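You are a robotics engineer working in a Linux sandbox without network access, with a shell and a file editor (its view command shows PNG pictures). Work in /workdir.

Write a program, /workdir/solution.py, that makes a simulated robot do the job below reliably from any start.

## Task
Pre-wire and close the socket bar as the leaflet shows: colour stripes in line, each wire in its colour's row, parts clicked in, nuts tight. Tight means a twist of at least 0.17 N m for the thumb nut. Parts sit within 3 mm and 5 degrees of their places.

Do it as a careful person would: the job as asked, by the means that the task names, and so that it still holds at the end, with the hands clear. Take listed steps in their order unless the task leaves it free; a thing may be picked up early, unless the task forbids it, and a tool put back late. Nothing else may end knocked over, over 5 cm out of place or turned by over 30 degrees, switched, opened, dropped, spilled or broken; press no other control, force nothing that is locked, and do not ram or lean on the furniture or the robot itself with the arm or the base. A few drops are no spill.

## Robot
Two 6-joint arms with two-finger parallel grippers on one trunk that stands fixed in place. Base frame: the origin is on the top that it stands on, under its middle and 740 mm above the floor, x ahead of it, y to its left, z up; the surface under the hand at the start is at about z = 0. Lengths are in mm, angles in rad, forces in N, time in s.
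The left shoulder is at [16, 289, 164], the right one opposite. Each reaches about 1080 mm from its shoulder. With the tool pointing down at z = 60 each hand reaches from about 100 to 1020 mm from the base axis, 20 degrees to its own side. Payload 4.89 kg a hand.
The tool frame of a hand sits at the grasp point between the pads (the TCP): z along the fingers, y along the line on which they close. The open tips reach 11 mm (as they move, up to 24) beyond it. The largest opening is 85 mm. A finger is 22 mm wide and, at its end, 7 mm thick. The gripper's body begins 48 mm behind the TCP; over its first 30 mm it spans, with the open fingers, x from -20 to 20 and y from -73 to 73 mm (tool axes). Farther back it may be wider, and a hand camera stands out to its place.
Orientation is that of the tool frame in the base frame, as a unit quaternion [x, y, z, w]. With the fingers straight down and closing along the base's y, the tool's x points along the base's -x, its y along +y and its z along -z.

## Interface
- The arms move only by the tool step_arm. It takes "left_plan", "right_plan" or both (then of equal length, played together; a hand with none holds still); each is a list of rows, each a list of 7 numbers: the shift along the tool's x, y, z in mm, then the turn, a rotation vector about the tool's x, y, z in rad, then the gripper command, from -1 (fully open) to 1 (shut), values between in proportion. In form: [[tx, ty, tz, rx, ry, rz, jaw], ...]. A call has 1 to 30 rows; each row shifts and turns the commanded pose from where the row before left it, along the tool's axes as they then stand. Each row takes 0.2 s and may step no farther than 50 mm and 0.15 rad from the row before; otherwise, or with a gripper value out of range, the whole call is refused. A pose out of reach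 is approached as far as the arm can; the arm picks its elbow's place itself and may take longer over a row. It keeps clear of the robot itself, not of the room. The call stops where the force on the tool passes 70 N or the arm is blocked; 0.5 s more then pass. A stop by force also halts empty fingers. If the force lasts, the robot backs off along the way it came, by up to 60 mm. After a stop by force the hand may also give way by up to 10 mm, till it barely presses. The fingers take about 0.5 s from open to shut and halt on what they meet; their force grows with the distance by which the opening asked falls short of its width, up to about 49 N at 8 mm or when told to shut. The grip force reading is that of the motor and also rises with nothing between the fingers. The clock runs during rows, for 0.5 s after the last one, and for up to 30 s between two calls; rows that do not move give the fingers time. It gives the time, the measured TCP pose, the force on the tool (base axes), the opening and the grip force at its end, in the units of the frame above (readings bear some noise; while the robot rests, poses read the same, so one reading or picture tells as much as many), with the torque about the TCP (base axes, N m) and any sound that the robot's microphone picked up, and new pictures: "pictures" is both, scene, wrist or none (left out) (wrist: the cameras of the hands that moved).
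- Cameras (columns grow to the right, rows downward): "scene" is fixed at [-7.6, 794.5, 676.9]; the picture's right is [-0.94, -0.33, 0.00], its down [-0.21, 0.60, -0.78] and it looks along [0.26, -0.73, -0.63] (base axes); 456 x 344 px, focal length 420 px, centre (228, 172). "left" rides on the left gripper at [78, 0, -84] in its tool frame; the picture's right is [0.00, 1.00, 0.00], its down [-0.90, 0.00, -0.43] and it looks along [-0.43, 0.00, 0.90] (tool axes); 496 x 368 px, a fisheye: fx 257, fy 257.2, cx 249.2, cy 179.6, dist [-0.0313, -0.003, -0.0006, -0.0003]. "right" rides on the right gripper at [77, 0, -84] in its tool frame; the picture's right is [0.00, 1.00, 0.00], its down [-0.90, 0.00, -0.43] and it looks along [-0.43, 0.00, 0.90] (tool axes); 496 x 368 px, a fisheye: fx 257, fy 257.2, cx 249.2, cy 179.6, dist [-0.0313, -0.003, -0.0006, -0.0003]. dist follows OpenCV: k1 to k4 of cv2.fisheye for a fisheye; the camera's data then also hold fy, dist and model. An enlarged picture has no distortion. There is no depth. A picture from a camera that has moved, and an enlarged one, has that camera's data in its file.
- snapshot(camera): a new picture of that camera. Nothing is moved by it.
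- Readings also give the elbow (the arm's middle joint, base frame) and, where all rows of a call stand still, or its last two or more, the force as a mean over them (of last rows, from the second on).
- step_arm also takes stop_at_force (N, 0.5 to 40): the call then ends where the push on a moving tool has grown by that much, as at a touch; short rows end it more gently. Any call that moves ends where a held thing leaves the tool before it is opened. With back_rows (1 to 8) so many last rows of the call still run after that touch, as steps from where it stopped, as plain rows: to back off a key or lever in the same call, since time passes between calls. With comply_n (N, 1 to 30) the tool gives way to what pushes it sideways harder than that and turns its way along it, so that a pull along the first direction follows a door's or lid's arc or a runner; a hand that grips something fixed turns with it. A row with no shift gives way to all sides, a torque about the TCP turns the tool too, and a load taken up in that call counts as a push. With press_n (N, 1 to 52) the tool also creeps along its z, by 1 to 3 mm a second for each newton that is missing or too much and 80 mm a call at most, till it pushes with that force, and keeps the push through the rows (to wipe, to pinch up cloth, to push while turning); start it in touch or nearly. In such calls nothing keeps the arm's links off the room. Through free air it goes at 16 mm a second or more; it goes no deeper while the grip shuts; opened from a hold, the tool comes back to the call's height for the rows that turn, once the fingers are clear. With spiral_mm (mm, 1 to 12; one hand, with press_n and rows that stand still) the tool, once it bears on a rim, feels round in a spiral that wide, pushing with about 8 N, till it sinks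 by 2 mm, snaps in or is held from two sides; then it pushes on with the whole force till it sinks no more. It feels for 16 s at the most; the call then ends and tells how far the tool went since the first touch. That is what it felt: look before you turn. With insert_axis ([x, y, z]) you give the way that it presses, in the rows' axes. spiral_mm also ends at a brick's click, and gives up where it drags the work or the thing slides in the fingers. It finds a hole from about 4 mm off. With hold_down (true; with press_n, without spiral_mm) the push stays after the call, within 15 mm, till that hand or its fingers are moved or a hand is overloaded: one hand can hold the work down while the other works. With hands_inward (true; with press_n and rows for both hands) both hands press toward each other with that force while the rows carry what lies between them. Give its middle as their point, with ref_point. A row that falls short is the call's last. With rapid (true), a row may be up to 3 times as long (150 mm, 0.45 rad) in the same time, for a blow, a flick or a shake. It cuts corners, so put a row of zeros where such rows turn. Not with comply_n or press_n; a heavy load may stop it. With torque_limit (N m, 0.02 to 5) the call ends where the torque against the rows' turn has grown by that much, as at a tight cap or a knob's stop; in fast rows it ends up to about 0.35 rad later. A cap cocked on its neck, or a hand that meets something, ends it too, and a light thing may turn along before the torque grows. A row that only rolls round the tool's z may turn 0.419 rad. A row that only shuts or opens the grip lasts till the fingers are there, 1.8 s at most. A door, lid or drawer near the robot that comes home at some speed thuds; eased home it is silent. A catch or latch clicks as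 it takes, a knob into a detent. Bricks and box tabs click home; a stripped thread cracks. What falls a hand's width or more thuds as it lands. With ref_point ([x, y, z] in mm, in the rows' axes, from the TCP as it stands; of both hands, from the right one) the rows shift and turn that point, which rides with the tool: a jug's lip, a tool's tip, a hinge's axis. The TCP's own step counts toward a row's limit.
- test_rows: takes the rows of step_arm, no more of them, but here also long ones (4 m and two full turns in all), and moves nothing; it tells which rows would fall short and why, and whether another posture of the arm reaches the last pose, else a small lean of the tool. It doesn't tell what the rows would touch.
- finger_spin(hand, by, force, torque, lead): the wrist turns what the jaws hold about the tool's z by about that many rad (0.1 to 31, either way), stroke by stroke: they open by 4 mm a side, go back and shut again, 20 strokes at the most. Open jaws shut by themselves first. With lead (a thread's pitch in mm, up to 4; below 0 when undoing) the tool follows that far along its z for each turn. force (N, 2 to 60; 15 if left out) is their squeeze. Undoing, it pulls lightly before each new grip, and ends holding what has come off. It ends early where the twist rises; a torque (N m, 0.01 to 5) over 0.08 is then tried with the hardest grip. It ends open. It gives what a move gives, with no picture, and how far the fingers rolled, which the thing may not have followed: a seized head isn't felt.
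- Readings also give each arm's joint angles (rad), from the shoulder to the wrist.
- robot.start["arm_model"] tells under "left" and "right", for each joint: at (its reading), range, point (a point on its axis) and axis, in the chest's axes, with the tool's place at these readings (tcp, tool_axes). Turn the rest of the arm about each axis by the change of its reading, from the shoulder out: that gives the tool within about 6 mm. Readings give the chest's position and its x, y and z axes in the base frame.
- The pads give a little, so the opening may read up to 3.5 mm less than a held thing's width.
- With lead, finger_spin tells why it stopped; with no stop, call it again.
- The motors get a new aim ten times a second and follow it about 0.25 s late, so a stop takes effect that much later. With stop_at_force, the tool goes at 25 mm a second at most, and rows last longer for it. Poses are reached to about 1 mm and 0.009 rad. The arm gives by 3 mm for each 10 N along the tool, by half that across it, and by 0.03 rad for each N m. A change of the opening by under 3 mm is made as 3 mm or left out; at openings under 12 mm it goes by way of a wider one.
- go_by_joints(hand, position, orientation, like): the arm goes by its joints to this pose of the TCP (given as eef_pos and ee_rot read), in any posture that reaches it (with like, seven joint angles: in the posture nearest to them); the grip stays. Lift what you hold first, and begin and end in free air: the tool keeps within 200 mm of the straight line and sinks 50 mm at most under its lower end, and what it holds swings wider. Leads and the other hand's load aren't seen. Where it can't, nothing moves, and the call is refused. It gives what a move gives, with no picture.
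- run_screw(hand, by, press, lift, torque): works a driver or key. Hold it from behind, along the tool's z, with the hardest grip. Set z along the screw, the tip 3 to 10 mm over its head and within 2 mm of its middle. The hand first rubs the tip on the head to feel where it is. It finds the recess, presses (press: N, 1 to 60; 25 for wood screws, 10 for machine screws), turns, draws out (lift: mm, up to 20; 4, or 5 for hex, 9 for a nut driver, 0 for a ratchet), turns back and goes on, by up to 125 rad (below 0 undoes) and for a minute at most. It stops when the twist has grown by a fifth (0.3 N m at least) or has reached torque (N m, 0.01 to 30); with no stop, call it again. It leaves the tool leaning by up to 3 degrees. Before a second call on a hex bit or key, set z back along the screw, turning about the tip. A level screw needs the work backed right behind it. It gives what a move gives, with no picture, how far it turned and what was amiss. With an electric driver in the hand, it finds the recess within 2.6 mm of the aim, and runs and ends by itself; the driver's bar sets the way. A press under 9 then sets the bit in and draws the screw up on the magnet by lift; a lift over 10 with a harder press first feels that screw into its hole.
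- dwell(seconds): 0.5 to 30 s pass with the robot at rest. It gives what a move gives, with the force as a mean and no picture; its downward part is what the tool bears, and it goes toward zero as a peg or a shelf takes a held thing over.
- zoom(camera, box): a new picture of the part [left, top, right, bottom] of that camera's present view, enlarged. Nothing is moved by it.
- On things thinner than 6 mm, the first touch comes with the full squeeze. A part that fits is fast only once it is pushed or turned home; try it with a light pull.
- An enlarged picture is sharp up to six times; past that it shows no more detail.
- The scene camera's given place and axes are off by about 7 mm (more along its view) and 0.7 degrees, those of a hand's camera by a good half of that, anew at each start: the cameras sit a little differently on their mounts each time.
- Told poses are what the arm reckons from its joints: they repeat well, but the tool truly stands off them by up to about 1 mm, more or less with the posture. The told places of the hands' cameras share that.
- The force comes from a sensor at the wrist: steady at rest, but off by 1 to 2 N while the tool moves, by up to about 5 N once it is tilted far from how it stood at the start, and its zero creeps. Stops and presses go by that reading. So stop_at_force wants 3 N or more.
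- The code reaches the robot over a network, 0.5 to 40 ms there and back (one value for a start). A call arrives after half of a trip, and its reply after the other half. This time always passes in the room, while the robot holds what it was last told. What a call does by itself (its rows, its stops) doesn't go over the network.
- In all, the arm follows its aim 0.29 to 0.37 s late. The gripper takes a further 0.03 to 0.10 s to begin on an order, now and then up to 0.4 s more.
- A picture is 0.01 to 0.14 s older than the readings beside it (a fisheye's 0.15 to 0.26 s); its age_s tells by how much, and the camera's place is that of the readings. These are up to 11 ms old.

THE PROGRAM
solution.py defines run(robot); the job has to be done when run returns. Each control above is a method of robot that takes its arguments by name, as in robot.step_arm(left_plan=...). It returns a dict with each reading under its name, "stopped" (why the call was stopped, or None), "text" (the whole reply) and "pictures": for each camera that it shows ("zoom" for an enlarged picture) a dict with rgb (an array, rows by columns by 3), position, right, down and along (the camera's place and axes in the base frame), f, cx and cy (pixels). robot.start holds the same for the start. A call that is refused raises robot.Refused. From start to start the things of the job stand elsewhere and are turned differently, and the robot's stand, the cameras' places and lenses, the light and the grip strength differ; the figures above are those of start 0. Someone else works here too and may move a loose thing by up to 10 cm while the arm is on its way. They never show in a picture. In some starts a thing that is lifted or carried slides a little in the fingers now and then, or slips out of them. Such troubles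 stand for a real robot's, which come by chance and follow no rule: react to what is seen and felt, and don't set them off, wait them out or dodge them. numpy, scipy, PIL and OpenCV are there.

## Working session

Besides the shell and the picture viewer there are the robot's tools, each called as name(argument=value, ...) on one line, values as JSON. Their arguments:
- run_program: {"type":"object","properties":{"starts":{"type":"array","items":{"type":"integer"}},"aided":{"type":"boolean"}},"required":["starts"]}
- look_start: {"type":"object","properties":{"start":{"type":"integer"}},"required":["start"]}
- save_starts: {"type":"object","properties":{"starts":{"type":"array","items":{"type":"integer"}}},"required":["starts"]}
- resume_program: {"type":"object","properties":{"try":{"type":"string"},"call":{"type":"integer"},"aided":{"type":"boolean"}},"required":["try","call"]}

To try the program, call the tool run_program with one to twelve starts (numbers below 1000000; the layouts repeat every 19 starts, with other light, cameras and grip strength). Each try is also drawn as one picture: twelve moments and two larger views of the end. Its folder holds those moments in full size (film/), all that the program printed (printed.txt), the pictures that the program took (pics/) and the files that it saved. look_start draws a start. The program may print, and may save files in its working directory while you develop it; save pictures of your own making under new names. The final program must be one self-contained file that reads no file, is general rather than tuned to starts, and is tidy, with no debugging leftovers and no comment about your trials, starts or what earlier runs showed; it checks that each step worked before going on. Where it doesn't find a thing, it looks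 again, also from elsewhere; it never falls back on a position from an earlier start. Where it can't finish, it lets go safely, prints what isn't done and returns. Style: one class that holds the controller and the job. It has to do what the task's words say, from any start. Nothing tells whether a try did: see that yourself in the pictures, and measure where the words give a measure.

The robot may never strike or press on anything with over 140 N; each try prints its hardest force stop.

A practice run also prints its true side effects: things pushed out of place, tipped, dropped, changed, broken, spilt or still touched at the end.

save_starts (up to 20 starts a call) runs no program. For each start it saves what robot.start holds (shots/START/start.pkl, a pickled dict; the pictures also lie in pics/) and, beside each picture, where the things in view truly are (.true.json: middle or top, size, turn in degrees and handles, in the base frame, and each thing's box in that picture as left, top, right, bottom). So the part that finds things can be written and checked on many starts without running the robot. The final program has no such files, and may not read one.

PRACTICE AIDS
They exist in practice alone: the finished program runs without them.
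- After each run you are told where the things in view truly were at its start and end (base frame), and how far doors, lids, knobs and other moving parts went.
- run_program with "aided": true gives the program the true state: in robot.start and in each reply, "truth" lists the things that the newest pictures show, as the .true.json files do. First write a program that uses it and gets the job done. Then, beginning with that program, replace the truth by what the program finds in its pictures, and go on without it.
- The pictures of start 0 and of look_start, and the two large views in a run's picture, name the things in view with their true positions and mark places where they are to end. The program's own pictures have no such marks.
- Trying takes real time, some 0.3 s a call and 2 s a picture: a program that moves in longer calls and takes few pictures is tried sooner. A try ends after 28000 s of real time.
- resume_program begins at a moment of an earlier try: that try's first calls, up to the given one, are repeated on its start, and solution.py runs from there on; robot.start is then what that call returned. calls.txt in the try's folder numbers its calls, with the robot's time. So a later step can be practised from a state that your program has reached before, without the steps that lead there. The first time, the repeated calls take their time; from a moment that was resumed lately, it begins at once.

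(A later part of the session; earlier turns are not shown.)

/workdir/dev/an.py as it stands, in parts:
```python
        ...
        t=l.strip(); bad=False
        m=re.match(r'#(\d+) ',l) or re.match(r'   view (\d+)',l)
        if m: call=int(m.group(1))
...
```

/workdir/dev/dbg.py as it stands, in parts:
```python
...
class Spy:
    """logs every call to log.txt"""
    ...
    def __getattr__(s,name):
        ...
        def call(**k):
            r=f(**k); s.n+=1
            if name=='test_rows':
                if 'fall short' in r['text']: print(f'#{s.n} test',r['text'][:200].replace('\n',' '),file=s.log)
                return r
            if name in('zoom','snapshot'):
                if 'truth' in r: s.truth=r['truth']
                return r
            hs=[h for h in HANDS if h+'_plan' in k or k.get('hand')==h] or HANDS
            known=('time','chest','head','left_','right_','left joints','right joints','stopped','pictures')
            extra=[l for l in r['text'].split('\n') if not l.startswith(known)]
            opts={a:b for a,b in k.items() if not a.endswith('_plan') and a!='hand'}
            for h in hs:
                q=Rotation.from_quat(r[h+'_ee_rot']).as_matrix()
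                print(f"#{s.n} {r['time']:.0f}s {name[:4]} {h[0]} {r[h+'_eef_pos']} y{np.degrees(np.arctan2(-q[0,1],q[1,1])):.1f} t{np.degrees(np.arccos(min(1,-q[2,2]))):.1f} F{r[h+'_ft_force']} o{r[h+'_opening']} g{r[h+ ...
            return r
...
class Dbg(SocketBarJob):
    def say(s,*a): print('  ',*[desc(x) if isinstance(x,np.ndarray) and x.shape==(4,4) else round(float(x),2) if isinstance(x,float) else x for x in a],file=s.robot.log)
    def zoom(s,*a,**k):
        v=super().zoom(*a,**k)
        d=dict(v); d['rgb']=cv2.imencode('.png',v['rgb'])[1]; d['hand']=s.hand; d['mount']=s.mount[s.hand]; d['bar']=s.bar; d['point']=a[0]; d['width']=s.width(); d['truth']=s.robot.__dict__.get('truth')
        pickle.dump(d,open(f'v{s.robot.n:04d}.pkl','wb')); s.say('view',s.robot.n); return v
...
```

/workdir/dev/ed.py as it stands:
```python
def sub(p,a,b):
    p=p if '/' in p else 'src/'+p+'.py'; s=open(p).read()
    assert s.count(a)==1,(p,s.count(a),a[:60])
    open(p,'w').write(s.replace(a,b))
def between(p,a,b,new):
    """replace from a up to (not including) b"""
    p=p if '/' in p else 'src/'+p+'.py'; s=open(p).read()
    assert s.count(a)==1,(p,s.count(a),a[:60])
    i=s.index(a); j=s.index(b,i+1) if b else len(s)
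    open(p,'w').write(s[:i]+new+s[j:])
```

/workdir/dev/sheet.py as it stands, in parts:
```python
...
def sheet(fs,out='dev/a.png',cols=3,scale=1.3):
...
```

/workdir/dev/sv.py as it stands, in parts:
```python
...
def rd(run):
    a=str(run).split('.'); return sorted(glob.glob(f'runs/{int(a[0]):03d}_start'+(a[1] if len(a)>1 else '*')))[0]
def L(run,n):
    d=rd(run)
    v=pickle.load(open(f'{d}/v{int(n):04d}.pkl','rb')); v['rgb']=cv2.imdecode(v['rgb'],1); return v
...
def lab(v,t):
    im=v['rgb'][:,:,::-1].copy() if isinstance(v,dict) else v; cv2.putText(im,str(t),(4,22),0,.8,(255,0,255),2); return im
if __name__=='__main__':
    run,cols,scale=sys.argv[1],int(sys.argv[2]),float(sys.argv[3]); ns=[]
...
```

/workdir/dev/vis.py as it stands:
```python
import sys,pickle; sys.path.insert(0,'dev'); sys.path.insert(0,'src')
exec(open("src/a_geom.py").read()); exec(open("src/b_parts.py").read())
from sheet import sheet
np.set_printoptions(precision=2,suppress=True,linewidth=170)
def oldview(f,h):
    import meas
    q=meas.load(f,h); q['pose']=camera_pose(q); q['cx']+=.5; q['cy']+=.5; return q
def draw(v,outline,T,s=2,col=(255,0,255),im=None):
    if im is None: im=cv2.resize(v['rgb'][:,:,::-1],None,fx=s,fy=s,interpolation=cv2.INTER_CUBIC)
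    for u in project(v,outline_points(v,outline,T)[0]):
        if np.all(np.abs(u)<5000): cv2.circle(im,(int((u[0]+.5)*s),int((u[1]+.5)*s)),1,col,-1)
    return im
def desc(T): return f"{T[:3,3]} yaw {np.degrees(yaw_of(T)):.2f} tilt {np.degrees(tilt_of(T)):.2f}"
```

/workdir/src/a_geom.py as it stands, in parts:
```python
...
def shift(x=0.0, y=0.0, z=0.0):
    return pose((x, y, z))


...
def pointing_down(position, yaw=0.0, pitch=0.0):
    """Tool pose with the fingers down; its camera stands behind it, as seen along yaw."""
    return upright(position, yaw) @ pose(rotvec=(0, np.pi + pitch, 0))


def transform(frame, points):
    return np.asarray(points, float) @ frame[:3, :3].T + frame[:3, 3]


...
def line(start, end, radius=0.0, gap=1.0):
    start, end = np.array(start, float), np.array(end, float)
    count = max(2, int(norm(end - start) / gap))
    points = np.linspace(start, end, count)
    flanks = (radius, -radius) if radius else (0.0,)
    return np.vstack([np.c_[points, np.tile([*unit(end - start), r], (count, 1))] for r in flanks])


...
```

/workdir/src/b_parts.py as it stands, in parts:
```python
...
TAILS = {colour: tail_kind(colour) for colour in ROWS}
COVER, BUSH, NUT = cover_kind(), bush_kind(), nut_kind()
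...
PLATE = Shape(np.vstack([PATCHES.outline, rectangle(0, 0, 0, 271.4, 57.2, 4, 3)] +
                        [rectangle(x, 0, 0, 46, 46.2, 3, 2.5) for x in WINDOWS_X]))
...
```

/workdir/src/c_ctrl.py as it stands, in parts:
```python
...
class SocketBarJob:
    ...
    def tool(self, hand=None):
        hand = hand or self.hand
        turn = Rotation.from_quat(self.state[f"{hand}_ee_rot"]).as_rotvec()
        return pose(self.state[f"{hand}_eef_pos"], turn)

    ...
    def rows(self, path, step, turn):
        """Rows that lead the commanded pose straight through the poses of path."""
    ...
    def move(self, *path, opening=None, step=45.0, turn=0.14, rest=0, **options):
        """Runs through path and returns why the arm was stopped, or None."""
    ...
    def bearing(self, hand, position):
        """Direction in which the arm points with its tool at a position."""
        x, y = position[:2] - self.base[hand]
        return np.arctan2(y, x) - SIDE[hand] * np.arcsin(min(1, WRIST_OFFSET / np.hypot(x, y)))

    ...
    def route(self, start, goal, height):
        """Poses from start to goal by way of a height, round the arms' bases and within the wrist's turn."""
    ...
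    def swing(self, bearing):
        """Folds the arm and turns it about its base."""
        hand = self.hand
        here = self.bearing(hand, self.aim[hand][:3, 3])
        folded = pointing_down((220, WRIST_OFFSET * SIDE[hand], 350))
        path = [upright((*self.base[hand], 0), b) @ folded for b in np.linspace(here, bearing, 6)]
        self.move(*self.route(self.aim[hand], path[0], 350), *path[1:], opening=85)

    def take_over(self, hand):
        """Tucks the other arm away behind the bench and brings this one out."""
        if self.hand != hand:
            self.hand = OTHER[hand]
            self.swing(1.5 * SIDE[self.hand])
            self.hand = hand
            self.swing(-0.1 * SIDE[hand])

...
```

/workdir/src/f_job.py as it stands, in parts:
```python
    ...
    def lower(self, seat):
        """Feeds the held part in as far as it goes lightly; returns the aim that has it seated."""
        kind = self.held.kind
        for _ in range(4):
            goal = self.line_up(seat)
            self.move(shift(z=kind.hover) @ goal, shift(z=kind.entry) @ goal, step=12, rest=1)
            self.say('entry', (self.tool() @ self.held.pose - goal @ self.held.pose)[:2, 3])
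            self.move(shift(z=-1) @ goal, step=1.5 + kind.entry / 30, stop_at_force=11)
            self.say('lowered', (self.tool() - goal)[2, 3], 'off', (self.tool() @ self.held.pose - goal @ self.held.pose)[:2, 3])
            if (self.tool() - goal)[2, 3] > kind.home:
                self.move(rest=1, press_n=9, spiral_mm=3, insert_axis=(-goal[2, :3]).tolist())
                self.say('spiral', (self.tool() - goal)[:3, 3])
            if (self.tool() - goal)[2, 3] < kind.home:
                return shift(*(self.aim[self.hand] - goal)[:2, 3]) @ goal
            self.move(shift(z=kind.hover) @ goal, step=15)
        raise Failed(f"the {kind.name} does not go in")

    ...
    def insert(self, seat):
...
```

View /workdir/dev/a.png

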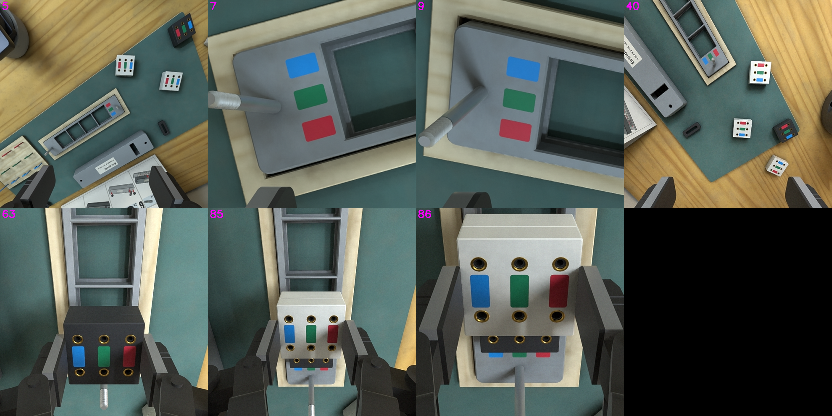

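```bash
cd /workdir && cat > dev/raw.sh <<'EOS'
#!/bin/bash
# raw.sh RUN.START FROM TO [width]
r=${1%%.*}; s=${1#*.}
awk -v a=$2 -v b=$3 '/^#/{n=substr($1,2)+0} /^   view/{n=$2+0} n>=a&&n<=b&&!/^   view/' /workdir/runs/$(printf %03d $r)_start$s/log.txt | sed -E "s/, 'insert_axis[^}]*//; s/stopped in row [0-9]+ \((left|right) hand\)://; s/the force on the tool changed.*tool got/FSTOP/; s/; the commanded pose is now the measured one//; s/the (left|right) tool went since the first touch:/went/; s/ step / /; s/  +/ /g; s/\{'stop_at_force': ([0-9]+)\}/sf\1/; s/\{'press_n': 9, 'spiral_mm': 3\}/SPIRAL/; s/it sank and bears again, or is held from two sides/SANK/; s/hand out of reach, approached as far as the arm can/OOR/; s/[0-9]+s //" | cut -c1-${4:-150}
EOS
chmod +x dev/raw.sh; dev/raw.sh 35.12 63 70; dev/raw.sh 35.12 84 104;  echo; dev/raw.sh 35.8 124 138; echo; dev/raw.sh 35.14 83 90; dev/raw.sh 35.14 103 110
```

```text
 bar [ 2.46 0.51 -0.01] r[0. 0.] yaw -0.01 0.88
 held [0.08 0.08 0.35] r[0. 0.] yaw -0.03 0.94
#65 r [299.3, 93.9, 60.0] y90.0 t0.1 F[0.9, 0.6, 1.0] o45.2 g36.5 
 entry [-0.11 -0.02]
#66 r [299.8, 92.9, 53.9] y90.0 t0.2 F[1.6, -2.0, -0.1] o44.8 g36.8 sf11 FSTOP
 lowered 8.08 off [ 0.41 -1.04]
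#67 r [300.0, 93.1, 50.3] y90.0 t0.3 F[-2.6, -9.2, 24.7] o45.2 g36.6 
#68 r [300.0, 93.2, 46.1] y90.0 t0.2 F[-1.4, -8.8, 21.7] o45.2 g36.5 heard: snap
#69 r [299.5, 93.2, 46.5] y90.0 t0.2 F[1.2, -3.2, -1.9] o44.8 g36.6 
#70 r [299.2, 93.9, 47.5] y90.0 t0.2 F[0.9, -0.2, 0.6] o54.0 g0.2 
#84 r [299.7, 45.9, 90.6] y89.7 t0.5 F[0.6, 0.2, 0.8] o44.8 g36.5 
 bar [-0.93 0.15 -0.01] r[0. 0.] yaw -0.01 0.77
 held [-0.2 0.24 -0.13] r[0. 0.02] yaw 0.03 0.42
#87 r [299.3, 45.1, 60.2] y90.0 t0.3 F[1.2, -0.6, 2.4] o44.8 g36.6 
 entry [ 0.25 -0.06]
#88 r [298.9, 45.2, 56.7] y90.0 t0.2 F[0.4, 0.9, -1.6] o44.8 g37.0 sf11 FSTOP
 lowered 11.19 off [-0.17 0.05]
#89 r [298.1, 43.4, 54.6] y90.2 t1.0 F[1.5, 0.8, 2.3] o44.8 g36.8 SPIRAL SANK went [-1.2, -1.8, -0.8]
 spiral [-0.97 -1.75 9.09]
#90 r [299.0, 44.4, 90.7] y89.7 t0.5 F[0.0, 0.0, -2.0] o44.8 g37.2 
#91 r [298.9, 44.9, 90.8] y89.7 t0.5 F[0.3, 0.0, -1.0] o44.8 g36.9 
 bar [ 0.28 -0.1 -0. ] r[0. 0.] yaw -0.02 0.78
 held [0.46 0.16 0.39] r[ 0. -0.02] yaw 0.04 0.47
#94 r [299.0, 45.5, 60.2] y89.7 t0.4 F[0.5, -1.0, 0.4] o44.8 g36.8 
 entry [-0.2 0.05]
#95 r [299.2, 45.1, 54.8] y89.8 t0.5 F[0.6, 0.3, -0.4] o44.8 g37.0 sf11 FSTOP
 lowered 9.29 off [ 0. -0.38]
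#96 r [298.4, 42.4, 54.7] y89.3 t0.7 F[1.5, 0.5, -0.5] o44.8 g37.1 SPIRAL SANK went [-0.9, -2.8, 0.0]
 spiral [-0.77 -3.02 9.19]
#97 r [299.7, 45.5, 90.1] y89.8 t0.7 F[0.2, 0.2, -1.9] o44.8 g36.3 
#98 r [299.2, 46.0, 90.4] y89.8 t0.5 F[-0.1, -0.1, -0.8] o44.8 g37.0 
 bar [-0.73 -1.21 0. ] r[0. 0.] yaw 0.06 0.6
 held [0.46 0.2 0.37] r[ 0. -0.02] yaw 0.08 0.51
#101 r [300.4, 44.2, 59.6] y89.8 t0.5 F[0.3, 0.2, -1.3] o44.8 g36.9 
 entry [ 0. -0.55]
#102 r [300.5, 44.8, 54.9] y89.7 t0.5 F[-0.3, -0.4, -1.3] o44.8 g36.9 sf11 FSTOP
 lowered 9.39 off [0.09 0.07]
#103 r [299.9, 42.5, 54.6] y90.3 t0.4 F[0.9, 0.7, -1.1] o44.8 g36.6 SPIRAL SANK went [-0.6, -2.3, -0.1]
 spiral [-0.47 -2.19 9.09]
#104 r [300.3, 44.5, 90.9] y89.8 t0.4 F[0.3, -0.2, -1.9] o44.8 g36.5 

#124 r [249.6, -51.5, 89.3] y90.0 t0.6 F[-0.1, 0.7, 0.6] o45.0 g49.7 
 bar [-0.46 0.21 -0. ] r[0. 0.] yaw -0.02 0.7
 held [0.18 0.04 0.2 ] r[-0.01 0. ] yaw 0.05 0.45
#127 r [249.9, -51.3, 61.2] y90.0 t0.6 F[-0.5, 0.5, 3.5] o45.0 g49.6 
 entry [0.32 0.1 ]
#128 r [250.0, -51.0, 55.7] y90.0 t0.5 F[0.1, 0.7, 0.9] o45.0 g49.6 sf11 FSTOP
 lowered 9.97 off [0.44 0.39]
#129 r [249.5, -52.4, 55.6] y90.6 t1.5 F[0.7, 1.0, 0.4] o45.0 g49.9 SPIRAL SANK went [-0.3, -1.3, -0.1]
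 spiral [-0.09 -1.07 9.87]
#130 r [249.7, -51.4, 90.7] y89.8 t0.1 F[0.2, 0.3, -3.5] o45.0 g49.3 
#131 r [249.4, -51.4, 90.9] y89.8 t0.1 F[0.5, 0.6, -0.1] o45.0 g49.9 
 bar [-1.78 0.47 0. ] r[0. 0.] yaw -0.02 0.41
 held [ 0.14 -0.12 0.17] r[-0.01 0.01] yaw 0.03 0.4
#134 r [251.2, -52.6, 72.6] y90.0 t0.6 F[-1.4, -14.5, 36.4] o45.0 g50.4 
 entry [ 1.62 -1.2 ]
#135 r [250.0, -51.2, 57.4] y89.8 t0.1 F[0.2, 0.5, -0.3] o45.0 g49.7 sf11 FSTOP
 lowered 11.67 off [0.39 0.08]
#136 r [247.9, -58.5, 57.5] y90.4 t0.8 F[1.0, 0.2, -0.3] o45.0 g50.0 SPIRAL SANK went [-2.1, -7.3, 0.3]
 spiral [-1.69 -7.17 11.77]
#137 r [249.8, -51.0, 91.0] y90.0 t0.2 F[0.3, 0.6, -0.1] o45.0 g49.8 
#138 r [249.7, -51.6, 90.5] y90.0 t0.4 F[-0.2, 0.6, 0.4] o45.0 g49.5 

 bar [ 2.5 -0.23 -0.01] r[0. 0.] yaw 0.02 0.77
 held [-0.1 -0.35 0.42] r[-0.01 0.08] yaw 0.01 0.94
#85 r [299.5, 96.3, 59.7] y90.0 t0.5 F[0.1, -0.7, 0.1] o44.9 g41.7 
 entry [0.04 0.41]
#86 r [299.7, 96.3, 56.1] y90.0 t0.4 F[-0.7, -0.3, 1.4] o44.9 g41.8 sf11 FSTOP
 lowered 9.93 off [0.27 0.41]
#87 r [300.9, 92.6, 50.2] y90.0 t0.7 F[-0.3, -0.1, 0.2] o44.9 g41.6 SPIRAL SANK went [1.3, -3.5, -5.7]
 spiral [ 1.48 -3.33 4.03]
#88 r [300.7, 93.0, 46.5] y90.0 t0.4 F[-3.2, -4.0, 16.5] o44.9 g42.0 heard: snap
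#89 r [300.9, 93.1, 46.6] y90.0 t0.6 F[-0.2, -0.9, 0.8] o44.9 g42.1 
#90 r [300.9, 93.1, 46.6] y90.0 t0.6 F[-0.8, -0.3, 0.2] o53.6 g0.0 
#103 r [300.0, 48.5, 91.7] y89.8 t0.2 F[-0.7, -0.6, 0.1] o44.9 g41.4 
 bar [-0.69 -0.7 -0.02] r[0. 0.] yaw 0.00 0.92
 held [ 0.19 -0.1 0.16] r[ 0.01 -0.01] yaw -0.08 0.51
#106 r [300.4, 47.7, 60.9] y89.8 t0.2 F[-0.2, -0.1, 0.8] o44.9 g41.3 
 entry [0.04 0.18]
#107 r [300.9, 47.9, 58.6] y89.8 t0.2 F[-0.1, 0.1, 0.9] o44.9 g41.5 sf11 FSTOP
 lowered 12.25 off [0.54 0.44]
#108 r [298.9, 46.4, 52.8] y90.6 t0.8 F[1.3, 0.4, 1.0] o44.9 g41.4 SPIRAL SANK went [-1.9, -1.2, -5.8]
 spiral [-1.46 -1.04 6.45]
#109 r [299.2, 46.1, 48.9] y90.0 t0.0 F[-3.0, -4.9, 23.2] o44.9 g42.0 heard: snap
#110 r [299.2, 46.1, 48.9] y90.0 t0.0 F[0.5, -0.4, 0.3] o44.9 g41.4 
```

```bash
cd /workdir
for s in 15 17 18 13 14 11; do echo "## $s"; n=$(awk '/===== 17/{print p} /SAVED/{p=$4}' runs/035_start$s/log.txt); awk '/===== 13/{p=1} /===== 17/{p=0} p' runs/035_start$s/log.txt | grep -E "check" | cut -c9-60 | tr '\n' '|' | sed -E 's/ +/ /g; s/yaw [-0-9.]+//g'; echo; awk '/===== 17/{p=1} /===== 18/{p=0} p' runs/035_start$s/log.txt | grep -E "^   (bar|held|entry|lowered|spiral|check)|heard|stop_at_force': 11" | sed -E "s/stopped in row.*got/FSTOP/; s/ +/ /g" | cut -c1-130; done
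```

```text
## 15
 [0.58 0.4 0.01] r[-1.36 1.47]  0.89| [-1.53 0.12 0.05] r[-0.04 9.5 ]  0.96| [ 2.55 1.71 -0.03] r[-1.75 0.84]  0.8| [1.03 0.1 2.97] r[ 6.29 -0.01]  0.82|
 bar [ 1.31 0.03 -0. ] r[0. 0.] yaw 0.07 0.93
 held [ 0.14 0.03 -0.1 ] r[-0. -0.04] yaw 0.09 0.91
 entry [ 0.31 -0.39]
#410 684s step l [301.0, 55.4, 92.0] y0.2 t0.5 F[0.7, 0.1, 4.7] o18.8 g46.7 {'stop_at_force': 11} heard: pop
 lowered 0.55 off [-0.05 -0.49]
#411 686s step l [300.9, 55.6, 90.7] y0.2 t0.4 F[-3.2, 3.4, 18.0] o18.8 g46.6 heard: snap
 check [ 0.49 -0.51 -0.48] r[0. 0.] yaw 0.07 0.93
## 17
 [ 0.49 0.58 -0.02] r[ 2.04 -0.17]  0.84| [-0.41 -0.96 0.05] r[-5.92 5.41]  0.96| [ 1. 1.05 -0.01] r[-1.87 2.14]  0.8| [1.27 1.04 3.12] r[ 5.08 -0.03]  0.91|
 bar [0.86 1.31 0.01] r[0. 0.] yaw -0.06 0.82
 held [ 0.43 -0.02 0.1 ] r[-0. 0.] yaw 0.01 0.74
 entry [ 0.04 -0.34]
#455 696s step l [298.8, 154.1, 91.2] y-0.1 t0.4 F[-0.6, 0.4, 0.5] o18.8 g44.0 {'stop_at_force': 11} heard: pop
 lowered -0.1 off [ 0.14 -0.04]
#457 698s step l [299.3, 154.0, 89.5] y-0.1 t0.4 F[-4.4, 1.9, 22.9] o18.8 g43.9 heard: snap
 check [ 0.35 -0.11 0.5 ] r[0. 0.] yaw 0.03 0.91
## 18
 [ 0.62 0.25 -0. ] r[0.04 0.7 ]  0.89| [-0.53 -0.52 0.04] r[-0.41 9.67]  0.91| [-1.19 0.01 0.01] r[ 0.38 -0.18]  0.6| [ 1.81 -0.6 -0.49] r[0. 0.]  0.93|
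 bar [ 1.26 -0.32 -0. ] r[0. 0.] yaw -0.06 0.66
 held [-0.04 0.09 0.13] r[0. 0.01] yaw 0.27 0.9
 entry [1. 0.38]
#549 945s step l [300.7, 54.1, 92.5] y-0.6 t0.3 F[-2.0, 1.4, 5.6] o18.8 g42.9 {'stop_at_force': 11} heard: pop
 lowered 0.62 off [ 0.49 -0.12]
#551 947s step l [300.2, 54.3, 90.9] y-0.5 t0.3 F[-9.0, 5.9, 27.2] o18.8 g42.6 heard: snap
 check [-0.24 0.37 -1.11] r[0. 0.] yaw -0.52 0.91
## 13
 [-0.26 0.39 -0.01] r[1.98 0.08]  0.85| [ 0.64 -0.62 0.04] r[-6.61 -0.18]  0.95| [0.03 0.16 0.01] r[-2.86 0.2 ]  0.83| [ 0.54 -0.19 0.16] r[0. 0.]  0.93|
 bar [ 0.16 -0.49 0. ] r[0. 0.] yaw 0.03 0.94
 held [ 0.18 -0.26 0.13] r[ 0.01 -0.04] yaw 0.07 0.96
 entry [0.12 0.07]
#412 703s step r [301.5, 203.1, 92.7] y0.1 t0.2 F[0.0, -0.7, 5.5] o18.8 g45.9 {'stop_at_force': 11} 
 lowered 1.24 off [0.12 0.17]
#421 716s step r [301.4, 204.2, 95.8] y0.2 t0.4 F[-2.1, -1.7, 19.5] o10.6 g0.6 heard: snap
 check [ 0.2 0.13 -0.01] r[0. 0.] yaw -0.86 0.9
## 14
 [ 0.33 0.56 -0.02] r[ 2.47 -0.14]  0.98| [-0.51 -0.96 0.05] r[-7.79 7.55]  0.95| [ 1.96 2.71 -0.03] r[-1.19 2.04]  0.69| [-0.19 -0.21 -0.66] r[0. 0.]  0.94|
 bar [ 0.32 -0.23 -0.01] r[0. 0.] yaw -0.00 0.93
 held [-0.34 -0.41 -0.1 ] r[0.01 0.02] yaw 0.08 0.52
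 entry [0.62 0.34]
#408 689s step l [302.3, 153.8, 95.1] y-0.2 t0.3 F[0.8, -1.3, 1.7] o18.9 g41.8 {'stop_at_force': 11} FSTOP heard: pop
 lowered 3.34 off [0.72 0.04]
#410 692s step l [302.0, 153.7, 94.1] y-0.2 t0.5 F[-7.3, 4.0, 34.7] o18.9 g42.2 heard: snap
 check [ 0.61 -0.09 -0.32] r[0. 0.] yaw 0.15 0.9
## 11
 [ 0.38 0.04 -0.01] r[ 2.15 -0.1 ]  0.97| [ 0.29 -0.26 0.04] r[-10.26 0.08]  0.93| [0.85 0.28 0. ] r[-1.52 -0.4 ]  0.85| [ 1.31 0.82 -1.03] r[0. 0.]  0.94|
 bar [ 1.64 0.63 -0.01] r[0. 0.] yaw -0.01 0.92
 held [0.28 0.15 0.17] r[-0. -0.04] yaw 0.12 0.87
 entry [-0.13 -0.14]
#415 700s step r [299.3, 204.2, 91.8] y0.2 t0.4 F[0.0, -0.9, 5.0] o18.8 g42.8 {'stop_at_force': 11} 
 lowered 0.76 off [0.17 0.06]
#418 704s step r [299.7, 204.7, 90.1] y0.2 t0.4 F[-4.8, -9.3, 31.9] o18.8 g43.0 heard: snap
 check [ 0.1 0.69 -0.73] r[0. 0.] yaw 0.00 0.92
```

```bash
cd /workdir && cat > dev/z.py <<'EOP'
import sys,re; sys.path.insert(0,'dev')
from sv import *
def views_of(r,step):
    t=open(rd(r)+'/log.txt').read(); a=t.index(f'===== {step} '); b=t.find('=====',a+6)
    return [int(x) for x in re.findall(r'view (\d+)',t[a:b if b>0 else None])]
if __name__=='__main__':
  ims=[]
  for r in ('35.15','35.11'):
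    ns=[views_of(r,14)[-1],views_of(r,15)[-1],views_of(r,16)[-1],views_of(r,17)[-3],views_of(r,17)[-1]]
    for n in ns:
        v=L(r,n); ims.append(lab(draw(v,np.vstack([line((84,y,15),(84,y,80),gap=4) for y in (0,15,-15)]),v['bar'],s=1),f'{r}/{n}'))
  sheet(ims,cols=5,scale=.62)
EOP
python3 dev/z.py; grep -h -A3 "===== 14" runs/035_start15/log.txt | cut -c1-150
```

```text
   ===== 14 red tail
   plan red tail left stops 0 cost 1.01 w 3.3 lean 0.07 0.0 [ 5.   -0.   68.82] [84.  15.   4.9] r[0. 0.] yaw 90.00
#338 564s step l [246.0, -384.4, 164.1] y-15.4 t6.1 F[1.4, -0.7, -0.6] o12.8 g0.1  
   view 339
```

View /workdir/dev/a.png

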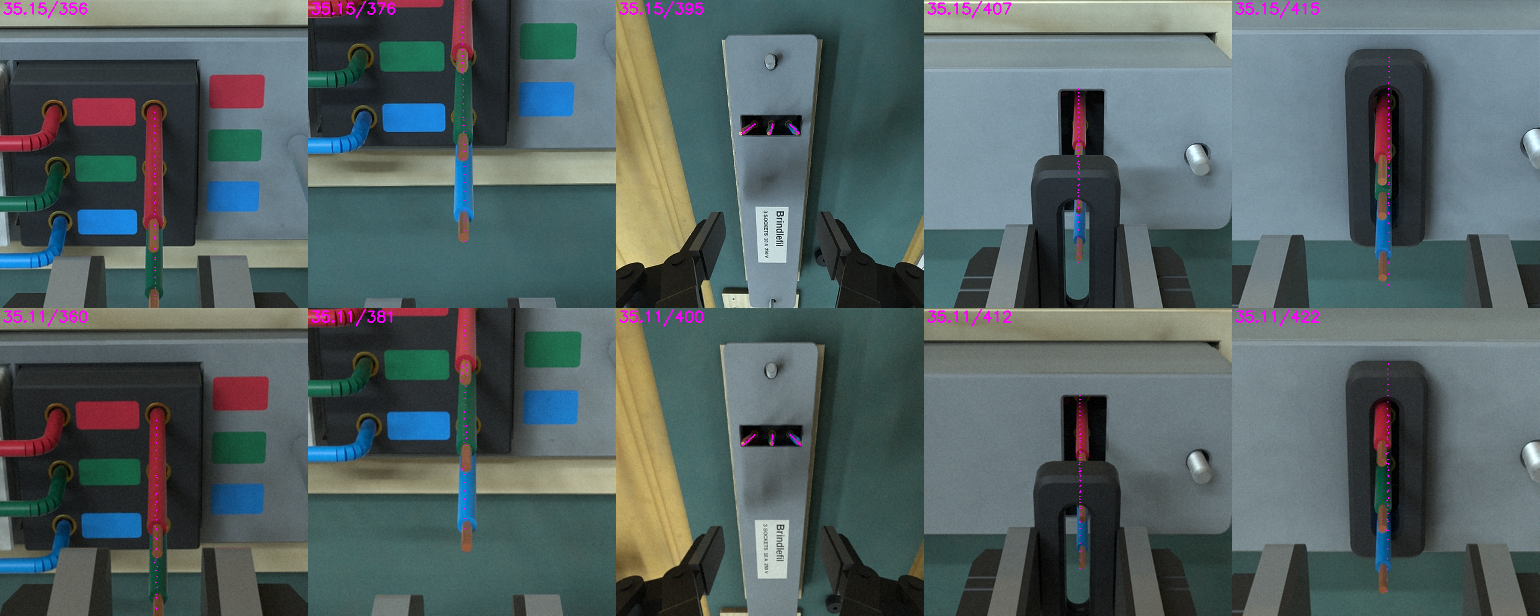

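```bash
cd /workdir && PYTHONPATH=dev python3 - <<'EOP'
from ed import *
sub('dev/dbg.py',"            r=f(**k); s.n+=1\n","            r=f(**k); s.n+=1\n            if 'truth' in r: s.truth=r['truth']\n")
sub('dev/dbg.py',"    def zoom(s,","""    def tell(s,*names):
        T=s.robot.__dict__.get('truth')
        if T:
            T=T['things'] if isinstance(T,dict) else T
            for t in T:
                if any(n in t['name'] for n in names): s.say('TRUE',t['name'],t['centre'],t['yaw'],t['tilt'])
            s.say('BELIEF bar',s.bar,*(['held',transform(s.tool()@s.held.pose,s.held.kind.extent.mean(0))] if s.held else []))
    def zoom(s,""")
sub('f_job',"            self.move(shift(z=-1) @ goal, step=1.5","            self.tell('bush','tail','cover','frame')\n            self.move(shift(z=-1) @ goal, step=1.5")
sub('f_job',"            if (self.tool() - goal)[2, 3] > kind.home","            self.tell('bush','tail','cover','frame')\n            if (self.tool() - goal)[2, 3] > kind.home")
EOP
for s in 15 14 18; do awk '/===== 17/{print p} /SAVED/{p=$4}' runs/035_start$s/log.txt; done; ./mk res 35.15 395 18
```

```text
395
393
524
built
```

resume_program(try="035_start15", call=395, aided=true)

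```text
start 15: the program ran to its end; ended at 704 s after 27 calls; force stops 0; side effects: none; picture: runs/036_start15/film.png
truly, at the start (base frame, mm): back cover middle [440.0, -10.0, 28.0], turned -89.0 degrees; switch module middle [301.0, 209.0, 21.0], turned 165.0 degrees; socket module middle [234.0, 154.0, 21.0], turned 78.0 degrees; socket module middle [221.0, 364.0, 19.0], turned 137.0 degrees; socket module middle [322.0, 400.0, 13.0], turned 131.0 degrees; green link wire middle [280.0, -232.0, 24.0], turned -90.0 degrees; green link wire middle [280.0, -286.0, 24.0], turned -90.0 degrees; green link wire middle [280.0, -340.0, 24.0], turned -90.0 degrees; blue link wire middle [325.0, -232.0, 24.0], turned -90.0 degrees; blue link wire middle [325.0, -286.0, 24.0], turned -90.0 degrees; blue link wire middle [325.0, -340.0, 24.0], turned -90.0 degrees; red link wire middle [235.0, -232.0, 24.0], turned -90.0 degrees; red link wire middle [235.0, -286.0, 24.0], turned -90.0 degrees; red link wire middle [235.0, -340.0, 24.0], turned -90.0 degrees; red tail wire middle [233.0, -380.0, 45.0], turned -90.0 degrees; green tail wire middle [278.0, -380.0, 45.0], turned -90.0 degrees
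truly, at the end (base frame, mm): back cover middle [301.0, -29.0, 41.0], turned -90.0 degrees; switch module middle [300.0, 42.0, 22.0], turned -90.0 degrees; socket module middle [300.0, -102.0, 22.0], turned -90.0 degrees; socket module middle [300.0, -54.0, 22.0], turned -90.0 degrees; socket module middle [300.0, -6.0, 22.0], turned -90.0 degrees; green link wire middle [300.0, -78.0, 41.0], turned -90.0 degrees; green link wire middle [300.0, -30.0, 41.0], turned -90.0 degrees; green link wire middle [300.0, 18.0, 41.0], turned -90.0 degrees; blue link wire middle [315.0, -30.0, 41.0], turned -90.0 degrees; blue link wire middle [315.0, 18.0, 41.0], turned -90.0 degrees; blue link wire middle [315.0, -78.0, 41.0], turned -90.0 degrees; red link wire middle [285.0, -78.0, 41.0], turned -90.0 degrees; red link wire middle [285.0, 18.0, 41.0], turned -90.0 degrees; red link wire middle [285.0, -30.0, 41.0], turned -90.0 degrees; red tail wire middle [285.0, 54.0, 63.0], turned 0.0 degrees; green tail wire middle [304.0, 55.0, 62.0], turned -91.0 degrees
The socket bar is assembled.
```

```bash
cd /workdir && dev/raw.sh 36.15 405 420 120
```

```text
#405 l [404.6, 188.7, 54.8] y-26.2 t0.3 F[1.3, -0.4, -1.2] o18.8 g47.2 
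#406 l [302.0, 54.2, 144.1] y0.3 t0.5 F[1.0, -1.0, -0.2] o18.8 g46.5 
 bar [ 0.88 -0.01 -0. ] r[0. 0.] yaw 0.01 0.84
 held [ 0.16 0. -0.06] r[-0. -0.04] yaw 0.13 0.89
#409 l [301.6, 55.5, 136.9] y0.3 t0.5 F[0.9, -0.4, -0.2] o18.8 g46.8 
 entry [0.24 0.01]
 TRUE back cover [301.0, -29.0, 41.0] -90.0 0
 TRUE red tail wire [285.0, 54.0, 63.0] 0.0 0
 TRUE green tail wire [300.0, 54.0, 63.0] -91.0 0
 BELIEF bar [301.26 -28.47 20.88] r[0. 0.] yaw 89.97 held [301.53 55.55 111.02]
#410 l [301.7, 55.4, 92.2] y0.3 t0.5 F[0.5, -0.1, 6.3] o18.8 g46.9 sf11 
 lowered 0.34 off [ 0.34 -0.09]
 TRUE back cover [301.0, -29.0, 41.0] -90.0 0
 TRUE red tail wire [285.0, 54.0, 63.0] 0.0 0
 TRUE green tail wire [300.0, 54.0, 63.0] -91.0 0
 BELIEF bar [301.26 -28.47 20.88] r[0. 0.] yaw 89.97 held [301.63 55.45 66.32]
#411 l [301.8, 55.3, 92.0] y0.3 t0.5 F[-2.8, 3.2, 19.2] o18.8 g47.0 
#412 l [301.8, 55.3, 92.0] y0.5 t0.3 F[-2.4, 3.8, 28.9] o18.8 g46.4 
#413 l [301.8, 55.0, 90.0] y0.3 t0.2 F[-3.4, 5.2, 33.0] o18.8 g46.7 
#414 l [301.8, 54.9, 90.3] y0.5 t0.5 F[1.0, 0.4, 2.8] o18.8 g46.6 
#415 l [301.9, 55.0, 89.3] y0.5 t0.5 F[1.4, -0.6, -0.2] o27.6 g0.1 
#416 l [301.8, 55.1, 144.4] y0.5 t0.5 F[1.4, -0.3, -0.8] o27.6 g0.1 
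 released -1.56 clicked False
#417 l [301.9, 54.9, 131.1] y0.5 t0.5 F[1.2, 0.0, 0.4] o9.6 g0.1 
#418 l [301.0, 55.6, 101.3] y0.5 t0.5 F[0.9, -0.8, 0.2] o9.6 g0.0 
#419 l [301.2, 54.9, 96.6] y0.6 t0.3 F[1.1, -1.2, 7.1] o4.0 g1.9 heard: snap
#420 l [300.7, 55.6, 136.5] y0.7 t0.4 F[1.2, -0.7, -0.6] o9.2 g0.1 heard: pop
```

```bash
cd /workdir
for s in 7 9; do grep -E "test|plan|reach" runs/035_start$s/log.txt | sed -E 's/^#[0-9]+ //; s/row [0-9, ]+\(//; s/short by.*//; s/^.*g[0-9.]+ +(left|right) hand out/\1 OOR/; s/row [0-9]+: //' | cut -c1-130 | uniq -c | head -24; echo; done; dev/raw.sh 35.9 70 75 200
```

```text
      2    plan switch module right stops 0 cost 1.14 w 45 lean 0.0 0.0 [-0.    0.   10.12] [72.   0.  14.4] r[0. 0.] yaw 0.00
     56 test right hand would fall short: the arm would meet the robot's body; 
      1 test right hand would fall short: the arm would meet the other arm; 
     50 test right hand would fall short: the arm would meet the robot's body; 

      2    plan switch module right stops 0 cost 1.33 w 45 lean 0.0 0.0 [-0.    0.   10.12] [72.   0.  14.4] r[0. 0.] yaw 0.00
      1    plan socket module right stops 0 cost 2.9 w 45 lean 0.13 0.13 [-2.8   0.   12.44] [24.   0.  14.4] r[0. 0.] yaw 0.00
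      1 right OOR of reach, approached as far as the arm can: the arm would meet the robot's body; 
      1 right OOR of reach, approached as far as the arm can: joint 3 at its end (1 is at the shoulder); 
      1 left OOR of reach, approached as far as the arm can: the arm would meet the other arm; 
     66 test left hand would fall short: the arm would meet the other arm; 
      1 left OOR of reach, approached as far as the arm can: the arm would meet the other arm; 

 check [ 0.33 -0.07 0.76] r[0. 0.] yaw -0.17 0.97
 SAVED at call 70
 ===== 1 socket module
 plan socket module right stops 0 cost 2.9 w 45 lean 0.13 0.13 [-2.8 0. 12.44] [24. 0. 14.4] r[0. 0.] yaw 0.00
#72 r [310.7, 457.4, 141.9] y8.9 t17.4 F[-0.1, -1.0, 0.7] o54.1 g0.0 right OOR: row 15 (row 15: the arm would meet the robot's body; short by 5.0 mm and 0.0 rad)
 locate socket module [343.81 466.44 31. ] r[-2.33 15.27] yaw 81.03 0.94 d 7.37
#74 r [298.4, 413.7, 318.6] y9.0 t17.6 F[0.1, -0.4, 0.5] o84.9 g0.0 right OOR: row 5 (row 5: joint 3 at its end (1 is at the shoulder); short by 32.0 mm and 0.0 rad)
#75 l [31.3, 164.9, 349.1] y-65.0 t0.4 F[0.0, -0.4, -0.1] o85.1 g0.1 left OOR: row 12 (row 12: the arm would meet the other arm; short by 16.0 mm and 0.07 rad)
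```

```bash
cd /workdir && grep -E "locate|noted|plan|RETRY|=====" runs/035_start18/log.txt | awk '/===== 17/{p=1} p' | sed -E 's/ +/ /g' | cut -c1-110 | head -24; awk '/===== 18/{p=1} /===== 19/{p=0} p' runs/035_start15/log.txt | grep -E "locate|noted|plan|RETRY|held|reach" | sed -E 's/ +/ /g' | cut -c1-120 | head -30; grep "noted thumb" runs/035_start{7,11}/log.txt | cut -c14-90
```

```text
 ===== 17 cable bush
 plan cable bush left stops 0 cost 1.38 w 19 lean 0.0 0.0 [-0. -0. 18.9] [84. 0. 51.6] r[0. 0.] yaw 180.00
 locate cable bush [478.94 -51.63 21.54] r[ 0.13 10.57] yaw -83.47 0.78 d 1.4
 plan cable bush left stops 0 cost 2.71 w 19 lean 0.18 0.0 [-0. -0. 18.9] [84. 0. 51.6] r[0. 0.] yaw 180.00
 locate cable bush [478.19 -51.41 22.45] r[ 0.27 11.15] yaw -83.33 0.62 d 1.2
 noted cable bush [479.45 -51.61 21.66] r[0. 0.] yaw -83.19 1.0
 RETRY the cable bush is not where it was
 plan cable bush left stops 0 cost 1.38 w 19 lean 0.0 0.0 [-0. -0. 18.9] [84. 0. 51.6] r[0. 0.] yaw 180.00
 locate cable bush [478.68 -50.68 21.63] r[0. 0.] yaw -83.47 1.0 d 1.21
 plan cable bush left stops 0 cost 1.38 w 19 lean 0.0 0.0 [-0. -0. 18.9] [84. 0. 51.6] r[0. 0.] yaw 180.00
 locate cable bush [478.26 -50.84 21.3 ] r[0. 0.] yaw -83.56 0.89 d 0.55
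 ===== 18 thumb nut
 plan thumb nut left stops 0 cost 2.97 w 24.8 lean 0.0 0.0 [ 0. 0. 18.16] [-122. 0. 56.] r[0. 0.] yaw 0.00
 locate thumb nut [ 508.84 -278.04 15.61] r[ 7.41 -0.15] yaw 147.46 0.64 d 3.95
 noted thumb nut [ 503.77 -279. 15.65] r[0. 0.] yaw -71.65 1.0
 noted thumb nut [ 475.81 -179.66 23.65] r[0. 0.] yaw -82.49 1.0
 RETRY the thumb nut is not where it was
 plan thumb nut left stops 0 cost 3.03 w 24.8 lean 0.0 0.0 [-0. -0. 18.16] [-122. 0. 56.] r[0. 0.] yaw 135.00
 locate thumb nut [ 503.4 -276.9 15.18] r[ 5.18 -8.06] yaw -72.01 0.61 d 2.18
 noted thumb nut [ 504.25 -279.08 15.65] r[0. 0.] yaw -78.16 1.0
 noted thumb nut [ 475.91 -179.96 23.65] r[0. 0.] yaw -69.55 1.0
 RETRY the thumb nut is not where it was
 plan thumb nut left stops 0 cost 3.02 w 24.8 lean 0.0 0.0 [-0. -0. 18.16] [-122. 0. 56.] r[0. 0.] yaw 135.00
 locate thumb nut [ 503.45 -276.62 15.32] r[ 4.68 -8.89] yaw -78.53 0.61 d 2.62
 plan thumb nut left stops 0 cost 2.89 w 24.8 lean 0.0 0.0 [ 0. -0. 18.16] [-122. 0. 56.] r[0. 0.] yaw 90.00
 locate thumb nut [ 509.96 -343.5 12.64] r[136.67 3.35] yaw -176.61 0.7 d 6.6
 plan thumb nut left stops 1 cost 13.99 w 24.8 lean 0.19 0.0 [-20.16 0. -5.5 ] [ 234.7 -105.3 -0.1] r[-0. 90.] yaw -135.
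 locate thumb nut [ 509.14 -343.88 12.87] r[142.01 0.39] yaw -176.06 0.64 d 0.93
 noted thumb nut [ 505.47 -344.56 15.38] r[0. 0.] yaw 147.38 1.0
 RETRY the thumb nut is not where it was
 plan thumb nut left stops 0 cost 2.95 w 24.8 lean 0.0 0.0 [ 0. -0. 18.16] [-122. 0. 56.] r[0. 0.] yaw 45.00
 locate thumb nut [ 499.55 -340.87 13.99] r[-3.12 89.74] yaw 153.97 0.78 d 7.11
 plan thumb nut left stops 1 cost 12.33 w 24.8 lean 0.0 0.0 [-23.66 0. -5.5 ] [240. -92.5 -0.1] r[ 0. 90.] yaw 90.00
 locate thumb nut [ 499.21 -341.58 13.02] r[-1.71 88.23] yaw 158.70 0.7 d 1.25
 held [ 0.03 -0.02 0.01] r[0. 0.01] yaw -0.02 0.57
 plan thumb nut left stops 0 cost 10.92 w 24.8 lean 0.77 0.79 [-16.73 0. 11.23] [-122. 0. 56.] r[0. 0.] yaw 45.00
 locate thumb nut [394.09 214.88 20.05] r[-94.52 48.75] yaw 54.92 0.64 d 3.87
 noted thumb nut [391.63 209.68 23.38] r[0. 0.] yaw -47.87 1.0
 RETRY the thumb nut is not where it was
 plan thumb nut left stops 0 cost 0.43 w 24.8 lean 0.0 0.0 [-0. -0. 14.66] [-122. 0. 56.] r[0. 0.] yaw 180.00
 locate thumb nut [391.16 209.39 24.03] r[0. 0.] yaw -47.87 0.94 d 0.85
 plan thumb nut left stops 0 cost 0.37 w 24.8 lean 0.0 0.0 [-0. -0. 14.66] [-122. 0. 56.] r[0. 0.] yaw 180.00
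 locate thumb nut [391.23 209.09 23.29] r[0. 0.] yaw -47.87 0.87 d 0.8
 held [ 0.25 0.04 -0.01] r[ 0. -0.01] yaw -0.00 0.91
t7/log.txt:   noted thumb nut [367.79 129.83  23.4 ] r[0. 0.] yaw -130.22 1.0
t7/log.txt:   noted thumb nut [ 452.51 -213.21   23.4 ] r[0. 0.] yaw -100.61 
t7/log.txt:   noted thumb nut [ 439.18 -356.37   23.4 ] r[0. 0.] yaw -86.22 1
t11/log.txt:   noted thumb nut [170.83 776.78  15.55] r[0. 0.] yaw -94.66 1.0
t11/log.txt:   noted thumb nut [392.77 -38.77  23.55] r[0. 0.] yaw 177.72 1.0
t11/log.txt:   noted thumb nut [ 461.26 -220.31   23.55] r[0. 0.] yaw -110.66
```

```bash
cd /workdir && cat dev/t6.py | head -8; cat > dev/t7.py <<'EOP'
def run(robot):
    j=Dbg(Spy(robot)); j.hand='left'; j.swing(.1); j.hand=None; j.take_over('left'); j.take_over('right')
    def test(T):
        h=j.hand; path=j.route(j.aim[h],shift(z=55)@T,140)[::3]+[shift(z=55)@T,T]
        t=robot.test_rows(**{h+'_plan':j.rows(path,400,1.5)[:30]})['text']
        return '.' if 'fall short' not in t else 'B' if "robot's body" in t else 'O' if 'other arm' in t else 'S' if 'stretched' in t else 'J' if 'joint' in t else 'I' if 'itself' in t else '?'
    out=open('out.txt','w')
    for z in (30,140,260):
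        print('z',z,'y=0..560 by 40',file=out)
        for x in range(100,341,40):
            print(x,''.join(test(pointing_down((x,y,z),j.bearing('right',np.array([x,y,0])))) for y in range(0,561,40)),file=out)
    print('module (167,372) right: rows heading, cols pitch -1..1',file=out)
    for yaw in np.radians([13,103,193,283]):
        print(round(np.degrees(yaw)),''.join(test(pointing_down((167,372,17),yaw,p)@shift(z=-19)) for p in np.arange(-4,5)*.26),file=out)
    j.take_over('left')
    for yaw in np.radians([13,103,193,283]):
        print('L',round(np.degrees(yaw)),''.join(test(pointing_down((167,372,17),yaw,p)@shift(z=-19)) for p in np.arange(-5,6)*.26),file=out)
    print(robot.start['arm_model']['left'],file=out)
EOP
./mk t7 && python3 - <<'EOP'
import sys; sys.path.insert(0,'dev')
from sv import *
from z import views_of
ims=[]
for r,ns in (('35.18',views_of('35.18',18)[:5]),('35.15',views_of('35.15',18)[:10])):
    for n in ns: ims.append(lab(L(r,n),f'{r}/{n}'))
sheet(ims,cols=5,scale=.5)
EOP
```

```text
def run(robot):
    j=Dbg(Spy(robot)); j.hand='left'; j.swing(0.1); j.hand=None; j.take_over('right')
    b=j.base['left']; print(b, j.base['right'])
    j.move(*j.route(j.aim['right'],pointing_down((360,330,200),1.2),300),opening=56,rest=2)
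    out=[]
    for az in (-0.9,0,0.7):
      d=np.array([np.cos(az),np.sin(az)])
```

View /workdir/dev/a.png

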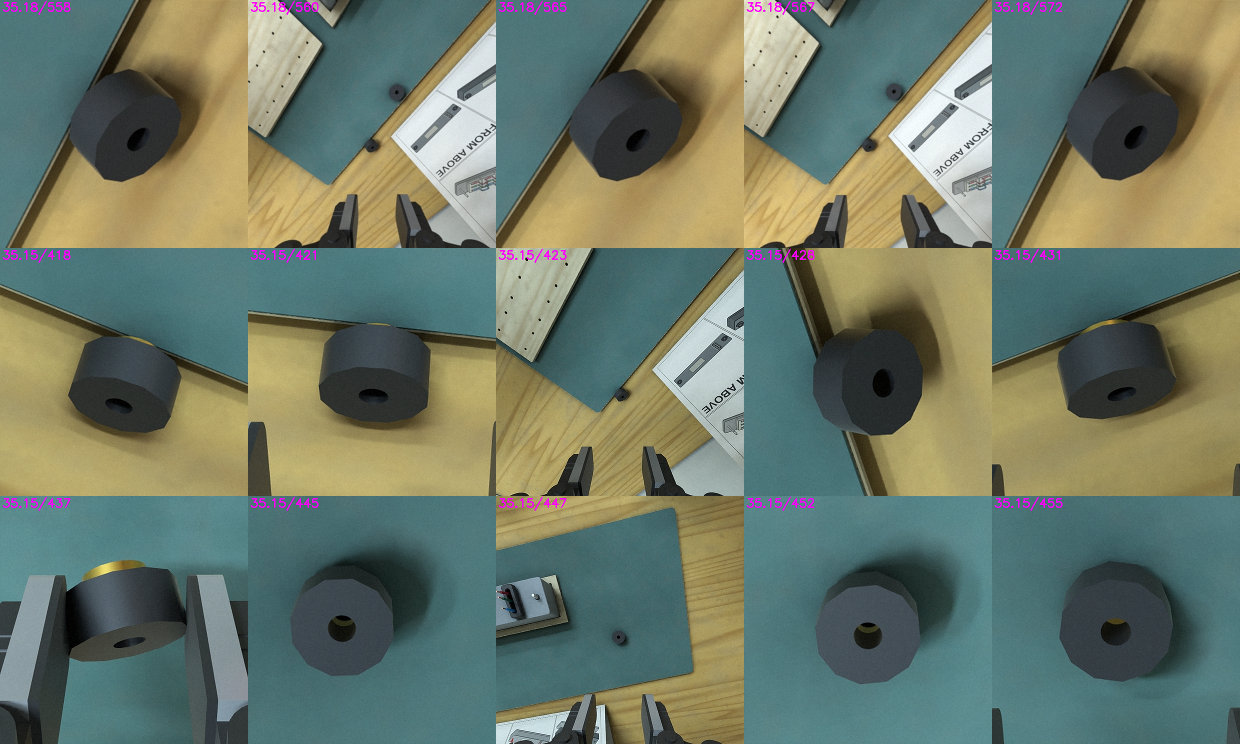

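run_program(starts=[7])

```text
start 7: the program ran to its end; ended at 38 s after 402 calls; force stops 0; side effects: none; picture: runs/037_start7/film.png
truly, at the start (base frame, mm): back cover middle [440.0, -10.0, 28.0], turned -89.0 degrees; switch module middle [231.0, 238.0, 21.0], turned -121.0 degrees; socket module middle [234.0, 163.0, 21.0], turned 39.0 degrees; socket module middle [167.0, 372.0, 13.0], turned -167.0 degrees; socket module middle [334.0, 303.0, 21.0], turned 141.0 degrees; green link wire middle [280.0, -232.0, 24.0], turned -90.0 degrees; green link wire middle [280.0, -286.0, 24.0], turned -90.0 degrees; green link wire middle [280.0, -340.0, 24.0], turned -90.0 degrees; blue link wire middle [325.0, -232.0, 24.0], turned -90.0 degrees; blue link wire middle [325.0, -286.0, 24.0], turned -90.0 degrees; blue link wire middle [325.0, -340.0, 24.0], turned -90.0 degrees; red link wire middle [235.0, -232.0, 24.0], turned -90.0 degrees; red link wire middle [235.0, -286.0, 24.0], turned -90.0 degrees; red link wire middle [235.0, -340.0, 24.0], turned -90.0 degrees; red tail wire middle [233.0, -380.0, 45.0], turned -90.0 degrees; green tail wire middle [278.0, -380.0, 45.0], turned -90.0 degrees
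truly, at the end (base frame, mm): back cover middle [440.0, -10.0, 28.0], turned -89.0 degrees; switch module middle [231.0, 238.0, 21.0], turned -121.0 degrees; socket module middle [234.0, 163.0, 21.0], turned 39.0 degrees; socket module middle [167.0, 372.0, 13.0], turned -167.0 degrees; socket module middle [334.0, 303.0, 21.0], turned 141.0 degrees; green link wire middle [280.0, -232.0, 24.0], turned -90.0 degrees; green link wire middle [280.0, -286.0, 24.0], turned -90.0 degrees; green link wire middle [280.0, -340.0, 24.0], turned -90.0 degrees; blue link wire middle [325.0, -232.0, 24.0], turned -90.0 degrees; blue link wire middle [325.0, -286.0, 24.0], turned -90.0 degrees; blue link wire middle [325.0, -340.0, 24.0], turned -90.0 degrees; red link wire middle [235.0, -232.0, 24.0], turned -90.0 degrees; red link wire middle [235.0, -286.0, 24.0], turned -90.0 degrees; red link wire middle [235.0, -340.0, 24.0], turned -90.0 degrees; red tail wire middle [233.0, -380.0, 45.0], turned -90.0 degrees; green tail wire middle [278.0, -380.0, 45.0], turned -90.0 degrees
```

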